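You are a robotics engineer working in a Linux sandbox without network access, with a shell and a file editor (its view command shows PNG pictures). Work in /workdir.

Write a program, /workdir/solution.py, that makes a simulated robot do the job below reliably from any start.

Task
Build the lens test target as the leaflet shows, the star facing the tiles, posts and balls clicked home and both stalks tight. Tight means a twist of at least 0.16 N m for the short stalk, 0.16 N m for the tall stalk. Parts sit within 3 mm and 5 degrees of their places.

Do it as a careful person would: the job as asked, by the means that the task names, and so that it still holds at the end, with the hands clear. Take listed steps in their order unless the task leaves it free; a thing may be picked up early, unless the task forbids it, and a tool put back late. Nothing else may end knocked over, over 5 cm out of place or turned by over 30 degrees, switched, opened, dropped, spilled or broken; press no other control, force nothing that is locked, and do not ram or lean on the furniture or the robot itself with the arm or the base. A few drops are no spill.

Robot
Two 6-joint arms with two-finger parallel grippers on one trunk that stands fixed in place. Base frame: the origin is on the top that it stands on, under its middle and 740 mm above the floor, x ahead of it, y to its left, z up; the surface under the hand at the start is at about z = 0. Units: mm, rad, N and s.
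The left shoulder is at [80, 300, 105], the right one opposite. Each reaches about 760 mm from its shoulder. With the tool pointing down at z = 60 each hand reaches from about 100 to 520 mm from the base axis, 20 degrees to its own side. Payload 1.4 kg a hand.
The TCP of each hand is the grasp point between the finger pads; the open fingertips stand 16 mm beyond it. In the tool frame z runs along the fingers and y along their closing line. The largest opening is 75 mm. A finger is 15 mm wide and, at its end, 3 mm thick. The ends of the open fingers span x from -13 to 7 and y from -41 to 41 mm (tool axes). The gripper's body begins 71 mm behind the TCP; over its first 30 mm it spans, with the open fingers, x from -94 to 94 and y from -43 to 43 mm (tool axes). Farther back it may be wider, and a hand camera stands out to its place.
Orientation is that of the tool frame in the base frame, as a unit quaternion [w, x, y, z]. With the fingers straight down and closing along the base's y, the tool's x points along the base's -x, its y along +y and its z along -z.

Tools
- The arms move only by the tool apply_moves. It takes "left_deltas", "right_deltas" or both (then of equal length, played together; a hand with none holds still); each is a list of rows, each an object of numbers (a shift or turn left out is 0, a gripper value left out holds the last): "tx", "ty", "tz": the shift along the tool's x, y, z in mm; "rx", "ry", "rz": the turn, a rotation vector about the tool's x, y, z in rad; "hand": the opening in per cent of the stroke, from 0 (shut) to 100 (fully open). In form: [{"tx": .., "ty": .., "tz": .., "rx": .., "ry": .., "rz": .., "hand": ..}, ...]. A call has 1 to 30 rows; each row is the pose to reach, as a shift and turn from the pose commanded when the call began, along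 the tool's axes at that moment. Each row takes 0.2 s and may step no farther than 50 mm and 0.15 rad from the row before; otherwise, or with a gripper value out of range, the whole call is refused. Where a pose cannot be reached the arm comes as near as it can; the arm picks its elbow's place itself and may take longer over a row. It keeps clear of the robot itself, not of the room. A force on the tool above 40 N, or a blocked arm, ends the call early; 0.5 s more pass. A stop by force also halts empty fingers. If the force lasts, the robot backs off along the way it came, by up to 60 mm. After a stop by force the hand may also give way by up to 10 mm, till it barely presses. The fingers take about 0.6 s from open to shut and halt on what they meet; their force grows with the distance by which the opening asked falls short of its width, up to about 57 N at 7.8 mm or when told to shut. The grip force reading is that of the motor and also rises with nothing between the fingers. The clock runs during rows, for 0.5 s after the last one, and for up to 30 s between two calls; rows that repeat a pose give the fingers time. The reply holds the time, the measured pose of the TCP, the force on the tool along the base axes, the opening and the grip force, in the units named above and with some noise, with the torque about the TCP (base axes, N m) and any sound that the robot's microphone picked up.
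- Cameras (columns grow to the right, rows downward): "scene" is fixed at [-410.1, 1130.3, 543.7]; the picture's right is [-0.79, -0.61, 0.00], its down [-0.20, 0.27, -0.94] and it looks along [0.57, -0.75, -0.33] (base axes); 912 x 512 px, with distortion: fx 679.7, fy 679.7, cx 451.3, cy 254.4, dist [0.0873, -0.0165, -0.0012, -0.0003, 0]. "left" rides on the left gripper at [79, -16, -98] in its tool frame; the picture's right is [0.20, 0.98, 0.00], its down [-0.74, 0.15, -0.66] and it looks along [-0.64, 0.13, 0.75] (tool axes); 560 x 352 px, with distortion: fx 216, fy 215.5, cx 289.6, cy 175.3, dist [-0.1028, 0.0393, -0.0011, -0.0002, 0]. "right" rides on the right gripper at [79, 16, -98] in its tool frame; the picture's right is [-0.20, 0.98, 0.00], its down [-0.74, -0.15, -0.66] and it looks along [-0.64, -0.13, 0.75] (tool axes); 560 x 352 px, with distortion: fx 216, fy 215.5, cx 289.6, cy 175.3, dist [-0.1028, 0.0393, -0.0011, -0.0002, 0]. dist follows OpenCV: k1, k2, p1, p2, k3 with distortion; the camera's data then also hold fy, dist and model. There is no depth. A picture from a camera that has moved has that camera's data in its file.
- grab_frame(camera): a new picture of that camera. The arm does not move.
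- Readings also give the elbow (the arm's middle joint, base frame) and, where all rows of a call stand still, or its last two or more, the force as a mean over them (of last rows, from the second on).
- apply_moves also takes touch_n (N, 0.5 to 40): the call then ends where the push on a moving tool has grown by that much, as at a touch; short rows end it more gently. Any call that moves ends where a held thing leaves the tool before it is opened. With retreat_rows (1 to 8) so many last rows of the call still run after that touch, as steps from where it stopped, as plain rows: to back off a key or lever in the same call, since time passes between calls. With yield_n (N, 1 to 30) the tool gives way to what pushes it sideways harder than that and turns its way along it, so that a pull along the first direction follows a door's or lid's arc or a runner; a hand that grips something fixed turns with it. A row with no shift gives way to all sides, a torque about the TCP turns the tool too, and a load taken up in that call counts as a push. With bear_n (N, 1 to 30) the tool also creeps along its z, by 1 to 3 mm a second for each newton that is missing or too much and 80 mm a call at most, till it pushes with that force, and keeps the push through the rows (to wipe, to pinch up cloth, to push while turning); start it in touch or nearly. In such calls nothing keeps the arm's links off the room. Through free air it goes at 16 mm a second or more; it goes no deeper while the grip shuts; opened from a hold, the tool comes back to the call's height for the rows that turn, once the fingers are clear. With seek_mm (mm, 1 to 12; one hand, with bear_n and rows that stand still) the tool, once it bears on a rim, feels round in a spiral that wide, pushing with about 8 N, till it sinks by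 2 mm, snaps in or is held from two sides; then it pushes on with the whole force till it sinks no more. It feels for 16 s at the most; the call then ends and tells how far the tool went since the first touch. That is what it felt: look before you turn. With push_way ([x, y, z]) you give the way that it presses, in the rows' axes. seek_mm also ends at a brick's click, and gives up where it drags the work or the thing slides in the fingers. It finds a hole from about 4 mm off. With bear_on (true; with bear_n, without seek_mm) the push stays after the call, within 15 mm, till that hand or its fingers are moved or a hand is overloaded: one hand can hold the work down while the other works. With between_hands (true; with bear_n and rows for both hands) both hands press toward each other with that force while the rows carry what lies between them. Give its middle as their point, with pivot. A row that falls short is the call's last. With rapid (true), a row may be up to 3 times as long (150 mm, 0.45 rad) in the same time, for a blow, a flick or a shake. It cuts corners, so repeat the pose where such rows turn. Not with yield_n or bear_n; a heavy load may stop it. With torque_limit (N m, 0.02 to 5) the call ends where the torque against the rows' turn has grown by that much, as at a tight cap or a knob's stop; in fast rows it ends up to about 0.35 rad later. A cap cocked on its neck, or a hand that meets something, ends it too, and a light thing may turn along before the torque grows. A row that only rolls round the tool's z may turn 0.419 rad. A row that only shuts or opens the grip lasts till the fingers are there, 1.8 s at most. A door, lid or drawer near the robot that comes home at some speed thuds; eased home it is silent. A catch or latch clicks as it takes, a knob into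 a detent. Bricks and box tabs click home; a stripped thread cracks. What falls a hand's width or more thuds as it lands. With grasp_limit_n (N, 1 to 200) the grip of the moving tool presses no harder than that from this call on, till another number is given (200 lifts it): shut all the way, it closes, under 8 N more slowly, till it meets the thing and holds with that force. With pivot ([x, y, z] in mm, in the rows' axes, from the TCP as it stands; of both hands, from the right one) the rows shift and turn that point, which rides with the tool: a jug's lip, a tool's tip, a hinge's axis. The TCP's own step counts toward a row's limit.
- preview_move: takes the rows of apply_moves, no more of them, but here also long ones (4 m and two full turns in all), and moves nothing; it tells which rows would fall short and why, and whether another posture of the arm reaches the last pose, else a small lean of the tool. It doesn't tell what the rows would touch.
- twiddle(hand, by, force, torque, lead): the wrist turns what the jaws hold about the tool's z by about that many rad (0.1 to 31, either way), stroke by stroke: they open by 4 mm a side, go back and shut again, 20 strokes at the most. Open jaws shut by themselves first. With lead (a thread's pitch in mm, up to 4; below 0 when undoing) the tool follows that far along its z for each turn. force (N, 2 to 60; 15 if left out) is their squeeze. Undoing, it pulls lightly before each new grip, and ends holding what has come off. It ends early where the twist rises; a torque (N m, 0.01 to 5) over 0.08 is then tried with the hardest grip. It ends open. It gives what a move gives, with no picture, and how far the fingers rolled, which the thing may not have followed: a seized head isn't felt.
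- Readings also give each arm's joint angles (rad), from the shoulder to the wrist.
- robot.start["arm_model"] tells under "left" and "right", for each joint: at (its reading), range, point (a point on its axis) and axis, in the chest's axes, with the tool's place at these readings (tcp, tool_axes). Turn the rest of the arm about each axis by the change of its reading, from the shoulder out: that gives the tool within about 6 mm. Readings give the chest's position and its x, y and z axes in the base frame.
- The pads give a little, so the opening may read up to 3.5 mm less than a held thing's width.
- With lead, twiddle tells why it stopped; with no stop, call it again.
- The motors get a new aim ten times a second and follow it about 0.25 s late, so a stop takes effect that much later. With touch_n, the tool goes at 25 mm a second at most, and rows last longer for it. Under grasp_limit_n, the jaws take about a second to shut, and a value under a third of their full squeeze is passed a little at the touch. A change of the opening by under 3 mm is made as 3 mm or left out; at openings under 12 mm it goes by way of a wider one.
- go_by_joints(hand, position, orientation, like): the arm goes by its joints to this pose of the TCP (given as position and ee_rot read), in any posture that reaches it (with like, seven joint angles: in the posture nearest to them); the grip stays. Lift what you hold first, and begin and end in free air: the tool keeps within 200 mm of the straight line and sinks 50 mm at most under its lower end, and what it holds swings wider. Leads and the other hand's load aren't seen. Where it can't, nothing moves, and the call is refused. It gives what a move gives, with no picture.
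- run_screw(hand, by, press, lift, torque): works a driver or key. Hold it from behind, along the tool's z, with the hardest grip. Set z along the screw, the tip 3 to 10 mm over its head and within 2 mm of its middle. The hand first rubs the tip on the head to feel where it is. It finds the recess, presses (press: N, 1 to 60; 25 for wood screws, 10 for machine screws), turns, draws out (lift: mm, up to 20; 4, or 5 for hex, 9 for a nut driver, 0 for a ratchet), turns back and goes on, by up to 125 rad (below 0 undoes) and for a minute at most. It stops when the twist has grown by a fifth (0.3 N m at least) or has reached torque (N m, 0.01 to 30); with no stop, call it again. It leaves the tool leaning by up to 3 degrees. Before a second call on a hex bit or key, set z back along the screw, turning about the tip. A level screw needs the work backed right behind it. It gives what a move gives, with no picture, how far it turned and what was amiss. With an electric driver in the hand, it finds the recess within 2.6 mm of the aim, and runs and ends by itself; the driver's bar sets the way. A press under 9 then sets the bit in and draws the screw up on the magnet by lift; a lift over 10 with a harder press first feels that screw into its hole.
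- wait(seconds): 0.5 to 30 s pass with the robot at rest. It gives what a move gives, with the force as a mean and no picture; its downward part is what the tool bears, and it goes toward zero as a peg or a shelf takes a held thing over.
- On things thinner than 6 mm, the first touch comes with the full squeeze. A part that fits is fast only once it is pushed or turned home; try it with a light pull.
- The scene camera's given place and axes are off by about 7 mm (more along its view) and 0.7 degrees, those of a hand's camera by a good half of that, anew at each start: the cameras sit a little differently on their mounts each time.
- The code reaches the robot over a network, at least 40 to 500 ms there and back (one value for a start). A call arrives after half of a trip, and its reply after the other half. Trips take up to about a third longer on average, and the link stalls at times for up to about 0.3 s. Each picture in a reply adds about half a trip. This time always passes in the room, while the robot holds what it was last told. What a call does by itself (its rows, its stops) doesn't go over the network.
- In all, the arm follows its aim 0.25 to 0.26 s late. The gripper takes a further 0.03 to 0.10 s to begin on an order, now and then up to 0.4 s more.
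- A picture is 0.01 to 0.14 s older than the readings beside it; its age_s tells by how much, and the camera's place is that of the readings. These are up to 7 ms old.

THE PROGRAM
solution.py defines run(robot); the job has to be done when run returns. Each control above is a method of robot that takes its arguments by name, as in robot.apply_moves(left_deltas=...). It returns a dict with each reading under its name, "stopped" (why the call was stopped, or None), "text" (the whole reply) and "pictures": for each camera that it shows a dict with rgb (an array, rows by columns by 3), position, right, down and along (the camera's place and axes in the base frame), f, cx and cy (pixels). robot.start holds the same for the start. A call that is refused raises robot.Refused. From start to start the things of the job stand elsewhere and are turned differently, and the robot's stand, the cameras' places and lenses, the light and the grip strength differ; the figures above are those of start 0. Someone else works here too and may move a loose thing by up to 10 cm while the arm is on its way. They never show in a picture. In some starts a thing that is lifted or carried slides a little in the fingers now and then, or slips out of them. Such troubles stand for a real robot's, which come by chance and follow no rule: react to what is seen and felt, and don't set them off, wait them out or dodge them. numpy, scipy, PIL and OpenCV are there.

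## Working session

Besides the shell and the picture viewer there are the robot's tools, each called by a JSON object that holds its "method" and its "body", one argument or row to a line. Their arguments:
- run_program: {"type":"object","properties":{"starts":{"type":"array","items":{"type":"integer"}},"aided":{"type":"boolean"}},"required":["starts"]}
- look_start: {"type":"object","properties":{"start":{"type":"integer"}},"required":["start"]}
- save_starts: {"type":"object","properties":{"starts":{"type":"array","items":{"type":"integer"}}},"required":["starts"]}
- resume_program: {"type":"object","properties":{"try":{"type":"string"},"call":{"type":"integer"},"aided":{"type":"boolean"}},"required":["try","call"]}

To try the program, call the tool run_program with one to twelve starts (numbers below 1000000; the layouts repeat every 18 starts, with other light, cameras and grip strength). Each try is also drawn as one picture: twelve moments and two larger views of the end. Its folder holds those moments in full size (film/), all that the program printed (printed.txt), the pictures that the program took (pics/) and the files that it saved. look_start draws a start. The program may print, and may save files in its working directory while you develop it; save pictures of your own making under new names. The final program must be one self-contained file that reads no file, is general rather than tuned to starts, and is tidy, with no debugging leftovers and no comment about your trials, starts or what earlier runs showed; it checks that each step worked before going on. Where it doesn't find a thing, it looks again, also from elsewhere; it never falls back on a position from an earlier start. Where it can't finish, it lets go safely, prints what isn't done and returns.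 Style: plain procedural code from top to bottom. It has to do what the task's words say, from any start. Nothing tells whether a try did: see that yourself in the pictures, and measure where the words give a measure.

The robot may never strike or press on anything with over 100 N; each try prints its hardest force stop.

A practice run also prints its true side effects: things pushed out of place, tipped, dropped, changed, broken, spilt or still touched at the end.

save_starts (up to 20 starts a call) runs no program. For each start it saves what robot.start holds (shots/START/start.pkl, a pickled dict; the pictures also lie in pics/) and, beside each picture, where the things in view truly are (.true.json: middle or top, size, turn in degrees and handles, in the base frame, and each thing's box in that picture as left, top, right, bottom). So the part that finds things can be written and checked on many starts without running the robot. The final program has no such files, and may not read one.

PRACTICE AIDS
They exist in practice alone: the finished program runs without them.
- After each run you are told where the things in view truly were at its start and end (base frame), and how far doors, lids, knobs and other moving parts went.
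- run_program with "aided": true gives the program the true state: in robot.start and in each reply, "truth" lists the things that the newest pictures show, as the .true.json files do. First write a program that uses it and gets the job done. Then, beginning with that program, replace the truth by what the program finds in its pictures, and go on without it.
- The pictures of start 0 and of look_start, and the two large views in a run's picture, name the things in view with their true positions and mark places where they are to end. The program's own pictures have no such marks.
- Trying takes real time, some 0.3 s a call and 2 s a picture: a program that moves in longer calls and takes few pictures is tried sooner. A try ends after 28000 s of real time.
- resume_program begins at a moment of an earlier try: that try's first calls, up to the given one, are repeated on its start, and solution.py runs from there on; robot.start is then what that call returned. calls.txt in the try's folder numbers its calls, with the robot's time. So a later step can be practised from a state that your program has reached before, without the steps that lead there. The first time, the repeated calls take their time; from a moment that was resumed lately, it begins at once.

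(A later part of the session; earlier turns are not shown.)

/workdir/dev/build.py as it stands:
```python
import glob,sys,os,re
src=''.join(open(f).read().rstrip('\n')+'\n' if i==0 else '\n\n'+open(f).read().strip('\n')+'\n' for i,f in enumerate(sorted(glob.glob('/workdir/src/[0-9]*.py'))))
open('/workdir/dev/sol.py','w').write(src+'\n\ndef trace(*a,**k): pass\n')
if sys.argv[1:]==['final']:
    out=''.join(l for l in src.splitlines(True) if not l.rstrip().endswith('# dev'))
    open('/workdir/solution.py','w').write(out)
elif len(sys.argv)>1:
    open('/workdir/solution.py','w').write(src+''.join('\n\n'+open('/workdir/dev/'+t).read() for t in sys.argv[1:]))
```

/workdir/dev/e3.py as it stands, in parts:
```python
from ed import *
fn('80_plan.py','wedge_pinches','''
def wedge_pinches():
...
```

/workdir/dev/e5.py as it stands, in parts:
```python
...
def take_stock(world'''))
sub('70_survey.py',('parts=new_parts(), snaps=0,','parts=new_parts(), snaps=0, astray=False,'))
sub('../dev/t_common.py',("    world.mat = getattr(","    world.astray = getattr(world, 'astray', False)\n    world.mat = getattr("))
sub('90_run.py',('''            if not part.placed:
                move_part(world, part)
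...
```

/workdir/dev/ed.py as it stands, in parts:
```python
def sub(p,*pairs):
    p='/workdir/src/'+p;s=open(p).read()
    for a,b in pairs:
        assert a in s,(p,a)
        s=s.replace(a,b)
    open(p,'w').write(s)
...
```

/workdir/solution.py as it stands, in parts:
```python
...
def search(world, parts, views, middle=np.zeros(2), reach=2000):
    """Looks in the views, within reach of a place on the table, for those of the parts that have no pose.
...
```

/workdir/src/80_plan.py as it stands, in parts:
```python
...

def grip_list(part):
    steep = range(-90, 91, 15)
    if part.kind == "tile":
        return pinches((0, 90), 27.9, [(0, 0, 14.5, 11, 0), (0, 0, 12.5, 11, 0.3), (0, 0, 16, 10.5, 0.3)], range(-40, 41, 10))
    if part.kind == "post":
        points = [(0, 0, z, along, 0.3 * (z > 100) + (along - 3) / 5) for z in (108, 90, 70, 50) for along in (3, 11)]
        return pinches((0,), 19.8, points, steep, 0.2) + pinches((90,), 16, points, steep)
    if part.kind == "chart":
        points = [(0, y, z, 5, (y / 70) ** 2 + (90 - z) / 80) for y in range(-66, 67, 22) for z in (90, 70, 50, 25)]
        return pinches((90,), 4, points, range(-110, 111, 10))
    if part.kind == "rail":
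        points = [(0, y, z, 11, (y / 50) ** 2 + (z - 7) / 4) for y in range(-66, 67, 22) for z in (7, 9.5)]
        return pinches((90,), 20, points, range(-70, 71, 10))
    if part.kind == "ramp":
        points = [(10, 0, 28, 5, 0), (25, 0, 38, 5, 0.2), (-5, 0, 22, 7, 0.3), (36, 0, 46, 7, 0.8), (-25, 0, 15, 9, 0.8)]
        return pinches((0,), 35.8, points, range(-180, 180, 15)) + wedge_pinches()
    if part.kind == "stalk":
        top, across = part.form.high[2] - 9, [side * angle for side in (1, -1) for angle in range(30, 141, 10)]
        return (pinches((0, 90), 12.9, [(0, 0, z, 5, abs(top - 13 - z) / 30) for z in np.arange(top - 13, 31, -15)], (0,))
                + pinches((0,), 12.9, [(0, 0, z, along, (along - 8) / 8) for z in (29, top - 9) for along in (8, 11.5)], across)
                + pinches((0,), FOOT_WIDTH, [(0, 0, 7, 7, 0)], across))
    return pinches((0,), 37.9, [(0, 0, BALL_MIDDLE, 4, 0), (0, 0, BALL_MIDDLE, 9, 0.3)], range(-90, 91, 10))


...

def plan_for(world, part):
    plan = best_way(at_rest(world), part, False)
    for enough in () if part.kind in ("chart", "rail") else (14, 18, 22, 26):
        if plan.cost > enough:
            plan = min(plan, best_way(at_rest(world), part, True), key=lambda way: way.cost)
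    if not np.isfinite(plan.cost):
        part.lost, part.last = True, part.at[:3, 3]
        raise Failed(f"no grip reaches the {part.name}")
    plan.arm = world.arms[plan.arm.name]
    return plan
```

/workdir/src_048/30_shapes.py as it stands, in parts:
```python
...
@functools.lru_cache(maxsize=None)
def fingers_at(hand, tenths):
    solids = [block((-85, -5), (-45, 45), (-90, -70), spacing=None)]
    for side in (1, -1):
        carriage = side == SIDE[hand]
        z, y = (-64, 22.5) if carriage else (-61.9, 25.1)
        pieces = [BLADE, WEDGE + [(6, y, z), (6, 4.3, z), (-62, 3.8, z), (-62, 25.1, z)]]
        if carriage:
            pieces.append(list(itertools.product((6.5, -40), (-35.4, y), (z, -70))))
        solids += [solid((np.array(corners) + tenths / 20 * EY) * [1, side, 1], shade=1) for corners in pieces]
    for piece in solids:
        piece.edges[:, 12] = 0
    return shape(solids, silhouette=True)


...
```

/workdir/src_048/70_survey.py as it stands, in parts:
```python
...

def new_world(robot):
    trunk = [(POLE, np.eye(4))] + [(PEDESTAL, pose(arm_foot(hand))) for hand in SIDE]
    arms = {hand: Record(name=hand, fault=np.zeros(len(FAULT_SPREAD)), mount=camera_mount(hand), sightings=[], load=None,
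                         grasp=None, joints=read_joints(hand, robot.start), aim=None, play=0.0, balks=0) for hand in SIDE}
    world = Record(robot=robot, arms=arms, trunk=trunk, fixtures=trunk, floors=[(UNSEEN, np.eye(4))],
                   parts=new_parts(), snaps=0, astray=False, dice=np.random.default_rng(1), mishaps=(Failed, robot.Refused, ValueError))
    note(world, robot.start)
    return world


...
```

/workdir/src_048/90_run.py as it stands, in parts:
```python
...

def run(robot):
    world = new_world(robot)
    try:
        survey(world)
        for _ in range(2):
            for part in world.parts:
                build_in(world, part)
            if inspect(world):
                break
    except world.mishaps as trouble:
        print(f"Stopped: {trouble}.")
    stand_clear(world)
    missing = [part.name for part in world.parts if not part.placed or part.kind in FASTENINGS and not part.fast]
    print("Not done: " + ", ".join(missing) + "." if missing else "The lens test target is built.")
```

```bash
cd /workdir/dev; python3 build.py final; cat > /tmp/chk.py <<'EOF'
import ast,re,builtins,collections
src=open('/workdir/solution.py').read()
print(len(src.splitlines()),'lines; longest',max(map(len,src.splitlines())))
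for i,l in enumerate(src.splitlines(),1):
    if len(l)>140: print('long',i,len(l))
    if l!=l.rstrip(): print('trailing',i)
for w in ('trace','_save','dev','truth','open(','pickle','start 0','TODO'):
    for i,l in enumerate(src.splitlines(),1):
        if re.search(r'(?<![a-z_])'+re.escape(w)+r'(?![a-z])',l): print(w,i,l[:120])
t=ast.parse(src)
top=set()
for n in t.body:
    if isinstance(n,(ast.FunctionDef,ast.ClassDef)): top.add(n.name)
    elif isinstance(n,ast.Assign):
        for x in n.targets:
            for y in ast.walk(x):
                if isinstance(y,ast.Name): top.add(y.id)
    elif isinstance(n,(ast.Import,ast.ImportFrom)):
        for a in n.names: top.add((a.asname or a.name).split('.')[0])
loads=collections.Counter(n.id for n in ast.walk(t) if isinstance(n,ast.Name) and isinstance(n.ctx,ast.Load))
print('unused top',[n for n in top if not loads[n]])
for f in ast.walk(t):
    if isinstance(f,ast.FunctionDef):
        st={n.id for n in ast.walk(f) if isinstance(n,ast.Name) and isinstance(n.ctx,ast.Store)}|{a.arg for g in ast.walk(f) if isinstance(g,(ast.FunctionDef,ast.Lambda)) for a in g.args.args+([g.args.kwarg] if g.args.kwarg else [])}|{g.name for g in ast.walk(f) if isinstance(g,(ast.FunctionDef,ast.ExceptHandler)) and g is not f and g.name}
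        ld={n.id for n in ast.walk(f) if isinstance(n,ast.Name) and isinstance(n.ctx,ast.Load)}
        un=[s for s in st-ld if s!='_']
        if un: print('unused local',f.name,un)
        if f in t.body:
            ud=[s for s in ld-st-top if not hasattr(builtins,s)]
            if ud: print('undefined',f.name,ud)
            sh=[s for s in st&top]
            if sh: print('shadows',f.name,sh)
print([f.name for f in t.body if isinstance(f,ast.FunctionDef) and not ast.get_docstring(f) and f.end_lineno-f.lineno>6])
print(re.findall(r'\n{4,}',src))
st=collections.Counter(n.attr for n in ast.walk(t) if isinstance(n,ast.Attribute) and isinstance(n.ctx,ast.Store))
ld=collections.Counter(n.attr for n in ast.walk(t) if isinstance(n,ast.Attribute) and isinstance(n.ctx,ast.Load))
kw={k.arg for n in ast.walk(t) if isinstance(n,ast.Call) and getattr(n.func,'id','')=='Record' for k in n.keywords if k.arg}
print('attrs never read',[a for a in set(st)|kw if not ld[a]])
EOF
python3 /tmp/chk.py
```

```text
2600 lines; longest 138
trace 1243         index = np.argmax([np.trace(slope @ arm.doubt @ slope.T) for slope in slopes])
unused top ['run']
unused local search_plate ['row']
['fingers_at', 'new_world', 'grip_list', 'plan_for', 'run']
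[]
attrs never read []
```

```bash
cd /workdir/dev; cat > /tmp/e2.py <<'EOF'
from ed import *
sub('30_shapes.py',('''def fingers_at(hand, tenths):
''','''def fingers_at(hand, tenths):
    """The fingers' shape at an opening in tenths of a mm."""
'''))
sub('70_survey.py',('''def new_world(robot):
''','''def new_world(robot):
    """All that the program knows of the robot and the room, as it is before the first picture."""
'''))
sub('80_plan.py',('''def grip_list(part):
''','''def grip_list(part):
    """The ways to grip a part, each a tool pose in its frame, a width and a cost."""
'''),('''def plan_for(world, part):
''','''def plan_for(world, part):
    """The way to take a part; with a loose grip only if no true one is good."""
'''))
sub('90_run.py',('''def run(robot):
''','''def run(robot):
    """Builds the target part by part, looks it over, and says what is not done."""
'''))
EOF
PYTHONPATH=. python3 /tmp/e2.py; python3 build.py final; python3 /tmp/chk.py; cp /workdir/solution.py /workdir/final_050.py; rm -rf /workdir/src_050; cp -r /workdir/src /workdir/src_050; cat endv.py; df -h /workdir | tail -1
```

```text
2605 lines; longest 138
trace 1245         index = np.argmax([np.trace(slope @ arm.doubt @ slope.T) for slope in slopes])
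unused top ['run']
unused local search_plate ['row']
[]
[]
attrs never read []
import sys,glob,cv2,numpy as np
rows=[]
for r in sys.argv[1:]:
    for d in sorted(glob.glob(f'/workdir/runs/{r}*/')):
        fs=sorted(glob.glob(d+'pics/*.png')+glob.glob(d+'pics/*.jpg'),key=lambda f:int(f.split('/')[-1].split('_')[0]))
        fs=[f for f in fs if 'scene' not in f][-4:]
        ims=[cv2.resize(cv2.imread(f)[20:250,110:450],None,fx=1.15,fy=1.15) for f in fs]
        im=np.hstack(ims);cv2.putText(im,d.split('/')[-2],(3,14),0,0.5,(0,255,255),1);rows.append(im)
cv2.imwrite('/tmp/a.png',np.vstack(rows))
/dev/vda        252G   35G   48G  43% /
```

{"method": "run_program", "body": {
  "starts": [120,121,122,123,124,125,126,127,128,129,130,131]
}}

```text
start 120: the program ran to its end; ended at 1602 s after 835 calls; force stops 0; side effects: none; picture: runs/050_start120/film.png
truly, at the start (base frame, mm): target base middle [380.0, 30.0, 24.0], turned -90.0 degrees; white tile middle [483.0, 391.0, 17.0], turned 176.0 degrees; grey tile middle [285.0, 307.0, 17.0], turned -24.0 degrees; black tile middle [426.0, 442.0, 17.0], turned -124.0 degrees; teal tile middle [440.0, 293.0, 17.0], turned 110.0 degrees; purple tile middle [471.0, 240.0, 17.0], turned -116.0 degrees; yellow tile middle [219.0, 268.0, 17.0], turned -85.0 degrees; red tile middle [425.0, 370.0, 17.0], turned -111.0 degrees; blue tile middle [357.0, 426.0, 17.0], turned -171.0 degrees; star chart middle [482.0, -240.0, 59.0], turned -90.0 degrees; orange rail middle [196.0, -23.0, 14.0], turned 79.0 degrees; focus ramp middle [381.0, -392.0, 42.0], turned -152.0 degrees; grooved post middle [420.0, -170.0, 74.0], turned -90.0 degrees; grooved post middle [420.0, -235.0, 74.0], turned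 -90.0 degrees; short stalk middle [331.0, -293.0, 18.0], turned -74.0 degrees; mirror ball middle [258.0, -362.0, 25.0], turned 130.0 degrees
truly, at the end (base frame, mm): target base middle [380.0, 30.0, 24.0], turned -90.0 degrees; white tile middle [398.0, 76.0, 30.0], turned 90.0 degrees; grey tile middle [398.0, 31.0, 30.0], turned -90.0 degrees; black tile middle [398.0, -16.0, 30.0], turned 180.0 degrees; teal tile middle [352.0, 76.0, 30.0], turned 90.0 degrees; purple tile middle [352.0, 30.0, 30.0], turned -90.0 degrees; yellow tile middle [352.0, -16.0, 30.0], turned -90.0 degrees; red tile middle [305.0, 76.0, 30.0], turned 90.0 degrees; green tile middle [306.0, 30.0, 30.0], turned 0.0 degrees; blue tile middle [306.0, -16.0, 30.0], turned -90.0 degrees; star chart middle [460.0, 30.0, 93.0], turned -90.0 degrees; orange rail middle [460.0, 30.0, 152.0], turned 90.0 degrees; focus ramp middle [345.0, -84.0, 55.0], turned -90.0 degrees; grooved post middle [460.0, 115.0, 94.0], turned -89.0 degrees; grooved post middle [460.0, -55.0, 94.0], turned -90.0 degrees; short stalk middle [312.0, 143.0, 55.0], turned 38.0 degrees
While working on the yellow tile: the yellow tile is not where it was.
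The short stalk took a twist of 0.33 N m.
The tall stalk took a twist of 0.33 N m.
The lens test target is built.

start 121: the program ran to its end; ended at 1779 s after 849 calls; force stops 0; side effects: none; picture: runs/050_start121/film.png
truly, at the start (base frame, mm): target base middle [373.0, 16.0, 24.0], turned -90.0 degrees; white tile middle [460.0, 386.0, 17.0], turned 23.0 degrees; grey tile middle [224.0, 314.0, 17.0], turned 49.0 degrees; black tile middle [357.0, 403.0, 17.0], turned -135.0 degrees; teal tile middle [235.0, 225.0, 17.0], turned -58.0 degrees; purple tile middle [388.0, 215.0, 17.0], turned 171.0 degrees; yellow tile middle [245.0, 403.0, 17.0], turned -62.0 degrees; red tile middle [438.0, 447.0, 13.0], turned 0.0 degrees; green tile middle [472.0, 282.0, 17.0], turned 20.0 degrees; blue tile middle [493.0, 328.0, 17.0], turned 6.0 degrees; star chart middle [476.0, -254.0, 59.0], turned -90.0 degrees; orange rail middle [187.0, -23.0, 14.0], turned -72.0 degrees; focus ramp middle [343.0, -345.0, 42.0], turned 32.0 degrees; grooved post middle [413.0, -184.0, 74.0], turned -90.0 degrees; grooved post middle [414.0, -249.0, 74.0], turned -90.0 degrees; short stalk middle [314.0, -193.0, 18.0], turned -57.0 degrees
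truly, at the end (base frame, mm): target base middle [373.0, 17.0, 24.0], turned -90.0 degrees; white tile middle [391.0, 63.0, 30.0], turned 0.0 degrees; grey tile middle [392.0, 17.0, 30.0], turned 0.0 degrees; black tile middle [392.0, -30.0, 30.0], turned 90.0 degrees; teal tile middle [345.0, 62.0, 30.0], turned 179.0 degrees; purple tile middle [346.0, 17.0, 30.0], turned -179.0 degrees; yellow tile middle [345.0, -30.0, 30.0], turned 0.0 degrees; red tile middle [300.0, 63.0, 30.0], turned -180.0 degrees; green tile middle [300.0, 17.0, 30.0], turned -90.0 degrees; blue tile middle [299.0, -30.0, 30.0], turned 90.0 degrees; star chart middle [453.0, 16.0, 93.0], turned -90.0 degrees; orange rail middle [454.0, 18.0, 152.0], turned -90.0 degrees; focus ramp middle [338.0, -98.0, 55.0], turned -90.0 degrees; grooved post middle [453.0, 102.0, 94.0], turned -91.0 degrees; grooved post middle [453.0, -68.0, 94.0], turned -90.0 degrees; short stalk middle [305.0, 130.0, 55.0], turned -20.0 degrees
The short stalk took a twist of 0.34 N m.
The tall stalk took a twist of 0.35 N m.
The lens test target is built.

start 122: the program ran to its end; ended at 1839 s after 906 calls; force stops 0; side effects: none; picture: runs/050_start122/film.png
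truly, at the start (base frame, mm): target base middle [380.0, 30.0, 24.0], turned -90.0 degrees; white tile middle [527.0, 349.0, 14.0], turned -166.0 degrees; grey tile middle [287.0, 307.0, 17.0], turned -137.0 degrees; black tile middle [359.0, 233.0, 17.0], turned -103.0 degrees; teal tile middle [199.0, 199.0, 17.0], turned 32.0 degrees; purple tile middle [425.0, 222.0, 17.0], turned 171.0 degrees; yellow tile middle [190.0, 424.0, 16.0], turned -44.0 degrees; red tile middle [475.0, 306.0, 17.0], turned 103.0 degrees; green tile middle [395.0, 283.0, 17.0], turned -165.0 degrees; blue tile middle [399.0, 464.0, 13.0], turned -171.0 degrees; star chart middle [482.0, -240.0, 59.0], turned -90.0 degrees; orange rail middle [151.0, 17.0, 11.0], turned -62.0 degrees; focus ramp middle [342.0, -369.0, 42.0], turned 67.0 degrees; grooved post middle [420.0, -170.0, 74.0], turned -90.0 degrees; grooved post middle [420.0, -235.0, 74.0], turned -90.0 degrees; short stalk middle [345.0, -170.0, 35.0], turned -90.0 degrees
truly, at the end (base frame, mm): target base middle [380.0, 30.0, 24.0], turned -90.0 degrees; white tile middle [398.0, 76.0, 30.0], turned 90.0 degrees; grey tile middle [398.0, 31.0, 30.0], turned 180.0 degrees; black tile middle [398.0, -16.0, 30.0], turned -90.0 degrees; teal tile middle [352.0, 76.0, 30.0], turned -90.0 degrees; purple tile middle [351.0, 31.0, 30.0], turned -90.0 degrees; yellow tile middle [352.0, -16.0, 30.0], turned -179.0 degrees; red tile middle [306.0, 76.0, 30.0], turned -91.0 degrees; green tile middle [306.0, 30.0, 30.0], turned 0.0 degrees; blue tile middle [305.0, -16.0, 30.0], turned 90.0 degrees; star chart middle [460.0, 30.0, 93.0], turned -90.0 degrees; orange rail middle [460.0, 30.0, 152.0], turned -90.0 degrees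; focus ramp middle [345.0, -84.0, 55.0], turned -90.0 degrees; grooved post middle [460.0, 115.0, 94.0], turned -89.0 degrees; grooved post middle [460.0, -55.0, 94.0], turned -89.0 degrees; short stalk middle [312.0, 143.0, 55.0], turned -59.0 degrees
The short stalk took a twist of 0.44 N m.
The tall stalk took a twist of 0.33 N m.
The lens test target is built.

start 123: the program ran to its end; ended at 1656 s after 803 calls; force stops 0; side effects: none; picture: runs/050_start123/film.png
truly, at the start (base frame, mm): target base middle [380.0, 80.0, 24.0], turned -90.0 degrees; white tile middle [461.0, 505.0, 15.0], turned -39.0 degrees; grey tile middle [241.0, 461.0, 17.0], turned 171.0 degrees; black tile middle [374.0, 265.0, 17.0], turned 31.0 degrees; teal tile middle [410.0, 343.0, 17.0], turned 53.0 degrees; purple tile middle [445.0, 268.0, 17.0], turned -112.0 degrees; yellow tile middle [191.0, 339.0, 16.0], turned -35.0 degrees; red tile middle [282.0, 266.0, 17.0], turned 145.0 degrees; green tile middle [512.0, 330.0, 17.0], turned -49.0 degrees; blue tile middle [481.0, 428.0, 17.0], turned 118.0 degrees; star chart middle [482.0, -190.0, 59.0], turned -90.0 degrees; orange rail middle [162.0, 57.0, 6.0], turned 83.0 degrees; focus ramp middle [314.0, -349.0, 42.0], turned -20.0 degrees; grooved post middle [420.0, -120.0, 74.0], turned -90.0 degrees; grooved post middle [420.0, -185.0, 74.0], turned -90.0 degrees; short stalk middle [345.0, -120.0, 35.0], turned -90.0 degrees
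truly, at the end (base frame, mm): target base middle [380.0, 80.0, 24.0], turned -90.0 degrees; white tile middle [399.0, 126.0, 30.0], turned -180.0 degrees; grey tile middle [398.0, 80.0, 30.0], turned 90.0 degrees; black tile middle [398.0, 34.0, 30.0], turned 0.0 degrees; teal tile middle [352.0, 126.0, 30.0], turned 0.0 degrees; purple tile middle [353.0, 79.0, 30.0], turned -90.0 degrees; yellow tile middle [352.0, 34.0, 30.0], turned 90.0 degrees; red tile middle [306.0, 125.0, 30.0], turned 90.0 degrees; green tile middle [307.0, 79.0, 30.0], turned 0.0 degrees; blue tile middle [306.0, 34.0, 30.0], turned 0.0 degrees; star chart middle [460.0, 80.0, 93.0], turned -90.0 degrees; orange rail middle [460.0, 79.0, 152.0], turned -90.0 degrees; focus ramp middle [345.0, -34.0, 55.0], turned -90.0 degrees; grooved post middle [460.0, 165.0, 94.0], turned -90.0 degrees; grooved post middle [460.0, -5.0, 94.0], turned -90.0 degrees; short stalk middle [312.0, 193.0, 55.0], turned -49.0 degrees
While working on the rail: the rail is not where it was.
The short stalk took a twist of 0.35 N m.
The tall stalk took a twist of 0.33 N m.
The lens test target is built.

start 124: the program ran to its end; ended at 1478 s after 870 calls; force stops 0; side effects: none; picture: runs/050_start124/film.png
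truly, at the start (base frame, mm): target base middle [380.0, -70.0, 24.0], turned -90.0 degrees; white tile middle [470.0, 156.0, 17.0], turned -89.0 degrees; grey tile middle [125.0, 182.0, 9.0], turned 172.0 degrees; black tile middle [397.0, 345.0, 17.0], turned 143.0 degrees; teal tile middle [307.0, 149.0, 17.0], turned -153.0 degrees; purple tile middle [377.0, 146.0, 17.0], turned 56.0 degrees; yellow tile middle [257.0, 251.0, 17.0], turned -24.0 degrees; red tile middle [182.0, 116.0, 13.0], turned -76.0 degrees; green tile middle [526.0, 180.0, 14.0], turned -65.0 degrees; blue tile middle [496.0, 309.0, 17.0], turned -109.0 degrees; star chart middle [482.0, -340.0, 59.0], turned -90.0 degrees; orange rail middle [250.0, -79.0, 14.0], turned 86.0 degrees; focus ramp middle [336.0, -322.0, 42.0], turned -70.0 degrees; grooved post middle [420.0, -270.0, 74.0], turned -90.0 degrees; grooved post middle [420.0, -335.0, 74.0], turned -90.0 degrees; short stalk middle [413.0, -527.0, 10.0], turned 143.0 degrees
truly, at the end (base frame, mm): target base middle [380.0, -70.0, 24.0], turned -90.0 degrees; white tile middle [398.0, -23.0, 30.0], turned -90.0 degrees; grey tile middle [398.0, -70.0, 30.0], turned 90.0 degrees; black tile middle [398.0, -115.0, 30.0], turned 90.0 degrees; teal tile middle [352.0, -24.0, 30.0], turned 180.0 degrees; purple tile middle [352.0, -70.0, 30.0], turned 0.0 degrees; yellow tile middle [352.0, -116.0, 30.0], turned -90.0 degrees; red tile middle [306.0, -24.0, 30.0], turned 0.0 degrees; green tile middle [306.0, -70.0, 30.0], turned 0.0 degrees; blue tile middle [306.0, -116.0, 30.0], turned -180.0 degrees; star chart middle [460.0, -70.0, 93.0], turned -90.0 degrees; orange rail middle [460.0, -71.0, 152.0], turned 90.0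 degrees; focus ramp middle [345.0, -184.0, 55.0], turned -90.0 degrees; grooved post middle [460.0, 15.0, 94.0], turned -90.0 degrees; grooved post middle [460.0, -155.0, 94.0], turned -89.0 degrees; mirror ball middle [312.0, 43.0, 96.0], turned 89.0 degrees
The short stalk took a twist of 0.47 N m.
The tall stalk took a twist of 0.46 N m.
The lens test target is built.

start 125: the program ran to its end; ended at 1411 s after 830 calls; force stops 0; side effects: none; picture: runs/050_start125/film.png
truly, at the start (base frame, mm): target base middle [380.0, 80.0, 24.0], turned -90.0 degrees; white tile middle [494.0, 344.0, 17.0], turned 63.0 degrees; grey tile middle [239.0, 337.0, 17.0], turned -129.0 degrees; black tile middle [408.0, 375.0, 17.0], turned -140.0 degrees; teal tile middle [303.0, 266.0, 17.0], turned -169.0 degrees; purple tile middle [406.0, 280.0, 17.0], turned 10.0 degrees; yellow tile middle [306.0, 463.0, 17.0], turned -83.0 degrees; red tile middle [485.0, 436.0, 17.0], turned -166.0 degrees; green tile middle [456.0, 487.0, 17.0], turned -44.0 degrees; blue tile middle [401.0, 472.0, 17.0], turned -85.0 degrees; star chart middle [482.0, -190.0, 59.0], turned -90.0 degrees; orange rail middle [171.0, 145.0, 12.0], turned -129.0 degrees; focus ramp middle [341.0, -362.0, 40.0], turned 37.0 degrees; grooved post middle [420.0, -120.0, 74.0], turned -90.0 degrees; grooved post middle [420.0, -185.0, 74.0], turned -90.0 degrees; short stalk middle [323.0, -272.0, 18.0], turned -47.0 degrees
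truly, at the end (base frame, mm): target base middle [380.0, 80.0, 24.0], turned -90.0 degrees; white tile middle [399.0, 126.0, 30.0], turned -90.0 degrees; grey tile middle [398.0, 80.0, 30.0], turned 90.0 degrees; black tile middle [398.0, 34.0, 30.0], turned -180.0 degrees; teal tile middle [352.0, 126.0, 30.0], turned -1.0 degrees; purple tile middle [352.0, 80.0, 30.0], turned 179.0 degrees; yellow tile middle [353.0, 34.0, 30.0], turned 90.0 degrees; red tile middle [307.0, 126.0, 30.0], turned 90.0 degrees; green tile middle [306.0, 80.0, 30.0], turned -180.0 degrees; blue tile middle [306.0, 34.0, 30.0], turned -90.0 degrees; star chart middle [461.0, 79.0, 93.0], turned -90.0 degrees; orange rail middle [460.0, 79.0, 152.0], turned -90.0 degrees; focus ramp middle [345.0, -34.0, 55.0], turned -90.0 degrees; grooved post middle [460.0, 165.0, 94.0], turned -90.0 degrees; grooved post middle [460.0, -5.0, 94.0], turned -90.0 degrees; short stalk middle [312.0, 193.0, 55.0], turned 164.0 degrees
The short stalk took a twist of 0.35 N m.
The tall stalk took a twist of 0.44 N m.
The lens test target is built.

start 126: the program ran to its end; ended at 1495 s after 802 calls; force stops 0; side effects: none; picture: runs/050_start126/film.png
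truly, at the start (base frame, mm): target base middle [380.0, 130.0, 24.0], turned -90.0 degrees; white tile middle [458.0, 528.0, 17.0], turned 34.0 degrees; grey tile middle [237.0, 502.0, 17.0], turned 172.0 degrees; black tile middle [396.0, 419.0, 17.0], turned 46.0 degrees; teal tile middle [342.0, 393.0, 17.0], turned -1.0 degrees; purple tile middle [479.0, 346.0, 17.0], turned 67.0 degrees; yellow tile middle [182.0, 414.0, 13.0], turned 172.0 degrees; red tile middle [507.0, 429.0, 17.0], turned -47.0 degrees; green tile middle [395.0, 366.0, 17.0], turned 35.0 degrees; blue tile middle [240.0, 277.0, 17.0], turned -86.0 degrees; star chart middle [482.0, -140.0, 59.0], turned -90.0 degrees; orange rail middle [209.0, 82.0, 14.0], turned 92.0 degrees; focus ramp middle [387.0, -313.0, 40.0], turned -5.0 degrees; grooved post middle [420.0, -70.0, 74.0], turned -90.0 degrees; grooved post middle [420.0, -135.0, 74.0], turned -90.0 degrees; short stalk middle [344.0, -96.0, 18.0], turned -26.0 degrees
truly, at the end (base frame, mm): target base middle [381.0, 130.0, 24.0], turned -90.0 degrees; white tile middle [398.0, 176.0, 30.0], turned -91.0 degrees; grey tile middle [399.0, 130.0, 30.0], turned 0.0 degrees; black tile middle [399.0, 84.0, 30.0], turned -90.0 degrees; teal tile middle [353.0, 177.0, 30.0], turned -90.0 degrees; purple tile middle [353.0, 130.0, 30.0], turned 90.0 degrees; yellow tile middle [352.0, 84.0, 30.0], turned 180.0 degrees; red tile middle [306.0, 176.0, 30.0], turned -180.0 degrees; green tile middle [307.0, 130.0, 30.0], turned 90.0 degrees; blue tile middle [307.0, 84.0, 30.0], turned -90.0 degrees; star chart middle [460.0, 130.0, 93.0], turned -90.0 degrees; orange rail middle [461.0, 129.0, 152.0], turned 90.0 degrees;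 focus ramp middle [346.0, 17.0, 55.0], turned -90.0 degrees; grooved post middle [461.0, 215.0, 94.0], turned -90.0 degrees; grooved post middle [460.0, 45.0, 94.0], turned -90.0 degrees; short stalk middle [313.0, 243.0, 55.0], turned -5.0 degrees
While working on the purple tile: the fingers did not get the purple tile.
The short stalk took a twist of 0.49 N m.
The tall stalk took a twist of 0.36 N m.
The lens test target is built.

start 127: the program ran to its end; ended at 1604 s after 855 calls; force stops 0; side effects: none; picture: runs/050_start127/film.png
truly, at the start (base frame, mm): target base middle [380.0, -20.0, 24.0], turned -90.0 degrees; white tile middle [421.0, 333.0, 17.0], turned 170.0 degrees; black tile middle [525.0, 250.0, 14.0], turned 174.0 degrees; teal tile middle [261.0, 168.0, 17.0], turned -76.0 degrees; purple tile middle [486.0, 181.0, 17.0], turned 60.0 degrees; yellow tile middle [265.0, 224.0, 17.0], turned -94.0 degrees; red tile middle [354.0, 236.0, 17.0], turned -151.0 degrees; green tile middle [201.0, 152.0, 17.0], turned 133.0 degrees; blue tile middle [438.0, 406.0, 15.0], turned 47.0 degrees; star chart middle [482.0, -290.0, 59.0], turned -90.0 degrees; orange rail middle [219.0, -100.0, 14.0], turned -88.0 degrees; focus ramp middle [341.0, -393.0, 42.0], turned 104.0 degrees; grooved post middle [420.0, -220.0, 74.0], turned -90.0 degrees; grooved post middle [420.0, -286.0, 74.0], turned -87.0 degrees; short stalk middle [345.0, -220.0, 35.0], turned -90.0 degrees; mirror ball middle [295.0, -215.0, 25.0], turned -117.0 degrees
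truly, at the end (base frame, mm): target base middle [380.0, -20.0, 24.0], turned -90.0 degrees; white tile middle [398.0, 26.0, 30.0], turned 0.0 degrees; grey tile middle [398.0, -20.0, 30.0], turned -90.0 degrees; black tile middle [399.0, -65.0, 30.0], turned -180.0 degrees; teal tile middle [352.0, 26.0, 30.0], turned -90.0 degrees; purple tile middle [352.0, -20.0, 30.0], turned -180.0 degrees; yellow tile middle [352.0, -66.0, 30.0], turned 0.0 degrees; red tile middle [306.0, 26.0, 30.0], turned 180.0 degrees; green tile middle [306.0, -20.0, 30.0], turned 90.0 degrees; blue tile middle [307.0, -66.0, 30.0], turned 0.0 degrees; star chart middle [461.0, -19.0, 93.0], turned -90.0 degrees; orange rail middle [460.0, -19.0, 152.0], turned -90.0 degrees; focus ramp middle [345.0, -134.0, 55.0], turned -90.0 degrees; grooved post middle [460.0, 65.0, 94.0], turned -89.0 degrees; grooved post middle [460.0, -105.0, 94.0], turned -90.0 degrees; short stalk middle [312.0, 93.0, 55.0], turned 57.0 degrees
The short stalk took a twist of 0.32 N m.
The tall stalk took a twist of 0.41 N m.
The lens test target is built.

start 128: the program ran to its end; ended at 1561 s after 780 calls; force stops 0; side effects: none; picture: runs/050_start128/film.png
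truly, at the start (base frame, mm): target base middle [380.0, -270.0, 24.0], turned -90.0 degrees; white tile middle [331.0, -84.0, 17.0], turned -70.0 degrees; grey tile middle [225.0, 95.0, 17.0], turned -42.0 degrees; black tile middle [357.0, -12.0, 17.0], turned 107.0 degrees; teal tile middle [224.0, -78.0, 17.0], turned 163.0 degrees; purple tile middle [499.0, -56.0, 17.0], turned -105.0 degrees; yellow tile middle [243.0, 42.0, 17.0], turned 25.0 degrees; red tile middle [231.0, -133.0, 17.0], turned 154.0 degrees; green tile middle [443.0, 139.0, 17.0], turned -62.0 degrees; blue tile middle [407.0, 1.0, 17.0], turned 140.0 degrees; star chart middle [482.0, -540.0, 59.0], turned -90.0 degrees; orange rail middle [184.0, -280.0, 13.0], turned 115.0 degrees; focus ramp middle [339.0, -650.0, 42.0], turned -178.0 degrees; grooved post middle [420.0, -470.0, 74.0], turned -90.0 degrees; grooved post middle [420.0, -535.0, 74.0], turned -90.0 degrees; short stalk middle [345.0, -470.0, 35.0], turned -90.0 degrees
truly, at the end (base frame, mm): target base middle [380.0, -270.0, 24.0], turned -90.0 degrees; white tile middle [398.0, -224.0, 30.0], turned -1.0 degrees; grey tile middle [399.0, -270.0, 30.0], turned 90.0 degrees; black tile middle [399.0, -316.0, 30.0], turned 90.0 degrees; teal tile middle [353.0, -224.0, 30.0], turned 180.0 degrees; purple tile middle [353.0, -270.0, 30.0], turned 0.0 degrees; red tile middle [307.0, -224.0, 30.0], turned 90.0 degrees; star chart middle [461.0, -271.0, 93.0], turned -90.0 degrees; orange rail middle [461.0, -271.0, 152.0], turned 90.0 degrees; focus ramp middle [345.0, -384.0, 55.0], turned -90.0 degrees; grooved post middle [461.0, -185.0, 94.0], turned -89.0 degrees; grooved post middle [460.0, -355.0, 94.0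], turned -89.0 degrees; short stalk middle [313.0, -157.0, 55.0], turned 66.0 degrees; mirror ball middle [313.0, -157.0, 96.0], turned 89.0 degrees; tall stalk middle [386.0, -157.0, 73.0], turned -20.0 degrees; grey ball middle [386.0, -157.0, 131.0], turned 139.0 degrees
The short stalk took a twist of 0.33 N m.
The tall stalk took a twist of 0.35 N m.
The lens test target is built.

start 129: the program ran to its end; ended at 1703 s after 824 calls; force stops 0; side effects: none; picture: runs/050_start129/film.png
truly, at the start (base frame, mm): target base middle [380.0, 130.0, 24.0], turned -90.0 degrees; white tile middle [494.0, 440.0, 17.0], turned 69.0 degrees; grey tile middle [240.0, 445.0, 17.0], turned -98.0 degrees; black tile middle [403.0, 453.0, 17.0], turned 167.0 degrees; teal tile middle [481.0, 514.0, 17.0], turned -101.0 degrees; purple tile middle [378.0, 337.0, 17.0], turned 79.0 degrees; yellow tile middle [127.0, 403.0, 9.0], turned -90.0 degrees; red tile middle [329.0, 335.0, 17.0], turned 101.0 degrees; green tile middle [274.0, 337.0, 17.0], turned 164.0 degrees; blue tile middle [414.0, 514.0, 17.0], turned -116.0 degrees; star chart middle [482.0, -140.0, 59.0], turned -90.0 degrees; orange rail middle [179.0, 152.0, 12.0], turned -60.0 degrees; focus ramp middle [350.0, -277.0, 42.0], turned 69.0 degrees; grooved post middle [420.0, -70.0, 74.0], turned -90.0 degrees; grooved post middle [420.0, -135.0, 74.0], turned -90.0 degrees; short stalk middle [345.0, -70.0, 35.0], turned -90.0 degrees
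truly, at the end (base frame, mm): target base middle [380.0, 130.0, 24.0], turned -90.0 degrees; white tile middle [399.0, 176.0, 30.0], turned -90.0 degrees; grey tile middle [399.0, 130.0, 30.0], turned 91.0 degrees; black tile middle [398.0, 84.0, 30.0], turned 90.0 degrees; teal tile middle [352.0, 176.0, 30.0], turned -90.0 degrees; purple tile middle [353.0, 130.0, 30.0], turned 0.0 degrees; yellow tile middle [353.0, 84.0, 30.0], turned -90.0 degrees; red tile middle [307.0, 176.0, 30.0], turned 0.0 degrees; green tile middle [307.0, 130.0, 30.0], turned -180.0 degrees; blue tile middle [307.0, 84.0, 30.0], turned -89.0 degrees; star chart middle [461.0, 130.0, 93.0], turned -90.0 degrees; orange rail middle [461.0, 130.0, 152.0], turned 90.0 degrees; focus ramp middle [346.0, 16.0, 55.0], turned -90.0 degrees; grooved post middle [461.0, 215.0, 94.0], turned -91.0 degrees; grooved post middle [460.0, 45.0, 94.0], turned -90.0 degrees; short stalk middle [313.0, 243.0, 55.0], turned -40.0 degrees
While working on the white tile: the white tile is not where it was.
The short stalk took a twist of 0.37 N m.
The tall stalk took a twist of 0.50 N m.
The lens test target is built.

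start 130: the program ran to its end; ended at 1403 s after 816 calls; force stops 0; side effects: none; picture: runs/050_start130/film.png
truly, at the start (base frame, mm): target base middle [380.0, -20.0, 24.0], turned -90.0 degrees; white tile middle [473.0, 329.0, 17.0], turned 73.0 degrees; grey tile middle [244.0, 323.0, 17.0], turned 18.0 degrees; black tile middle [381.0, 389.0, 17.0], turned -51.0 degrees; teal tile middle [298.0, 182.0, 17.0], turned 48.0 degrees; purple tile middle [451.0, 180.0, 17.0], turned -73.0 degrees; yellow tile middle [179.0, 296.0, 13.0], turned 132.0 degrees; red tile middle [526.0, 243.0, 14.0], turned 36.0 degrees; green tile middle [401.0, 312.0, 17.0], turned 48.0 degrees; blue tile middle [387.0, 217.0, 17.0], turned -107.0 degrees; star chart middle [482.0, -290.0, 59.0], turned -90.0 degrees; orange rail middle [124.0, 23.0, 6.0], turned -87.0 degrees; focus ramp middle [335.0, -365.0, 42.0], turned -90.0 degrees; grooved post middle [420.0, -220.0, 74.0], turned -90.0 degrees; grooved post middle [420.0, -284.0, 74.0], turned -87.0 degrees; short stalk middle [345.0, -220.0, 35.0], turned -90.0 degrees
truly, at the end (base frame, mm): target base middle [380.0, -20.0, 24.0], turned -90.0 degrees; white tile middle [398.0, 26.0, 30.0], turned 0.0 degrees; grey tile middle [398.0, -19.0, 30.0], turned 0.0 degrees; black tile middle [398.0, -65.0, 30.0], turned 180.0 degrees; teal tile middle [352.0, 26.0, 30.0], turned 90.0 degrees; purple tile middle [352.0, -20.0, 30.0], turned -90.0 degrees; yellow tile middle [352.0, -66.0, 30.0], turned -180.0 degrees; red tile middle [306.0, 27.0, 30.0], turned 0.0 degrees; green tile middle [306.0, -20.0, 30.0], turned 90.0 degrees; blue tile middle [306.0, -66.0, 30.0], turned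 -180.0 degrees; star chart middle [460.0, -21.0, 93.0], turned -90.0 degrees; orange rail middle [460.0, -19.0, 152.0], turned -90.0 degrees; focus ramp middle [345.0, -134.0, 55.0], turned -90.0 degrees; grooved post middle [460.0, 65.0, 94.0], turned -90.0 degrees; grooved post middle [460.0, -105.0, 94.0], turned -89.0 degrees; short stalk middle [312.0, 93.0, 55.0], turned 26.0 degrees
While working on the blue tile: the blue tile is not where it was.
The short stalk took a twist of 0.34 N m.
The tall stalk took a twist of 0.46 N m.
The lens test target is built.

start 131: the program ran to its end; ended at 5008 s after 2235 calls; force stops 0; side effects: none; picture: runs/050_start131/film.png
truly, at the start (base frame, mm): target base middle [380.0, 30.0, 24.0], turned -90.0 degrees; white tile middle [505.0, 424.0, 17.0], turned -108.0 degrees; grey tile middle [223.0, 254.0, 17.0], turned -27.0 degrees; black tile middle [238.0, 174.0, 17.0], turned 178.0 degrees; teal tile middle [513.0, 369.0, 17.0], turned 149.0 degrees; purple tile middle [443.0, 213.0, 17.0], turned -59.0 degrees; yellow tile middle [290.0, 255.0, 17.0], turned 170.0 degrees; red tile middle [363.0, 416.0, 17.0], turned 8.0 degrees; green tile middle [506.0, 288.0, 17.0], turned -105.0 degrees; blue tile middle [361.0, 329.0, 17.0], turned -133.0 degrees; star chart middle [482.0, -240.0, 59.0], turned -90.0 degrees; orange rail middle [200.0, 9.0, 14.0], turned -123.0 degrees; focus ramp middle [343.0, -325.0, 42.0], turned 88.0 degrees; grooved post middle [420.0, -170.0, 74.0], turned -90.0 degrees; grooved post middle [420.0, -235.0, 74.0], turned -90.0 degrees; short stalk middle [345.0, -170.0, 35.0], turned -90.0 degrees
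truly, at the end (base frame, mm): target base middle [380.0, 30.0, 24.0], turned -90.0 degrees; grey tile middle [398.0, 30.0, 30.0], turned 0.0 degrees; black tile middle [398.0, -16.0, 30.0], turned -180.0 degrees; teal tile middle [352.0, 76.0, 30.0], turned 90.0 degrees; purple tile middle [352.0, 30.0, 30.0], turned -90.0 degrees; yellow tile middle [352.0, -16.0, 30.0], turned -90.0 degrees; red tile middle [306.0, 76.0, 30.0], turned 90.0 degrees; green tile middle [306.0, 30.0, 30.0], turned -180.0 degrees; blue tile middle [306.0, -16.0, 30.0], turned -90.0 degrees; star chart middle [478.0, -317.0, 26.0], turned 174.0 degrees; orange rail middle [200.0, 9.0, 14.0], turned -122.0 degrees; focus ramp middle [343.0, -325.0, 42.0], turned 88.0 degrees; grooved post middle [460.0, -55.0, 94.0], turned -90.0 degrees; short stalk middle [345.0, -170.0, 35.0], turned -90.0 degrees; mirror ball middle [275.0, -183.0, 25.0], turned 77.0 degrees; lens cloth middle [287.0, -626.0, 16.0], its own corners [[259.0, -552.0, 1.0], [267.0, -633.0, 1.0], [351.0, -742.0, 1.0], [229.0, -652.0, 1.0]], 24% lying open
While working on the white tile: the white tile is not where it was.
While working on the red tile: the red tile slipped out of the fingers.
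While working on the star chart: the star chart slipped out of the fingers.
While working on the star chart: the star chart is nowhere to be seen.
While working on the star chart: the star chart is nowhere to be seen.
While working on the star chart: the star chart is nowhere to be seen.
While working on the star chart: the star chart is nowhere to be seen.
While working on the star chart: the star chart is nowhere to be seen.
While working on the star chart: the star chart is nowhere to be seen.
While working on the star chart: the star chart is nowhere to be seen.
While working on the star chart: the star chart is nowhere to be seen.
While working on the star chart: the star chart is nowhere to be seen.
While working on the star chart: the star chart is nowhere to be seen.
While working on the star chart: the star chart is nowhere to be seen.
While working on the star chart: the star chart is nowhere to be seen.
While working on the star chart: the star chart is nowhere to be seen.
Stopped: the star chart could not be put in.
Not done: star chart, rail, ramp, short stalk, tall stalk, mirror ball, grey ball.
```

```bash
cd /workdir/dev; python3 endv.py 050_start12[0-5]; cp /tmp/a.png /tmp/a1.png; python3 endv.py 050_start12[6-9] 050_start130; cp /tmp/a.png /tmp/a2.png; ls /workdir/runs/050_start131 /workdir/runs/050_start131/film; ls /workdir/runs/050_start131/pics | wc -l
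```

```text
/workdir/runs/050_start131:
calls.txt
film
film.png
pics
printed.txt
solution.py

/workdir/runs/050_start131/film:
00_0s.png
01_80s.png
02_246s.png
03_473s.png
04_920s.png
05_1264s.png
06_1726s.png
07_2360s.png
08_3231s.png
09_3771s.png
10_4437s.png
11_5008s.png
1750
```

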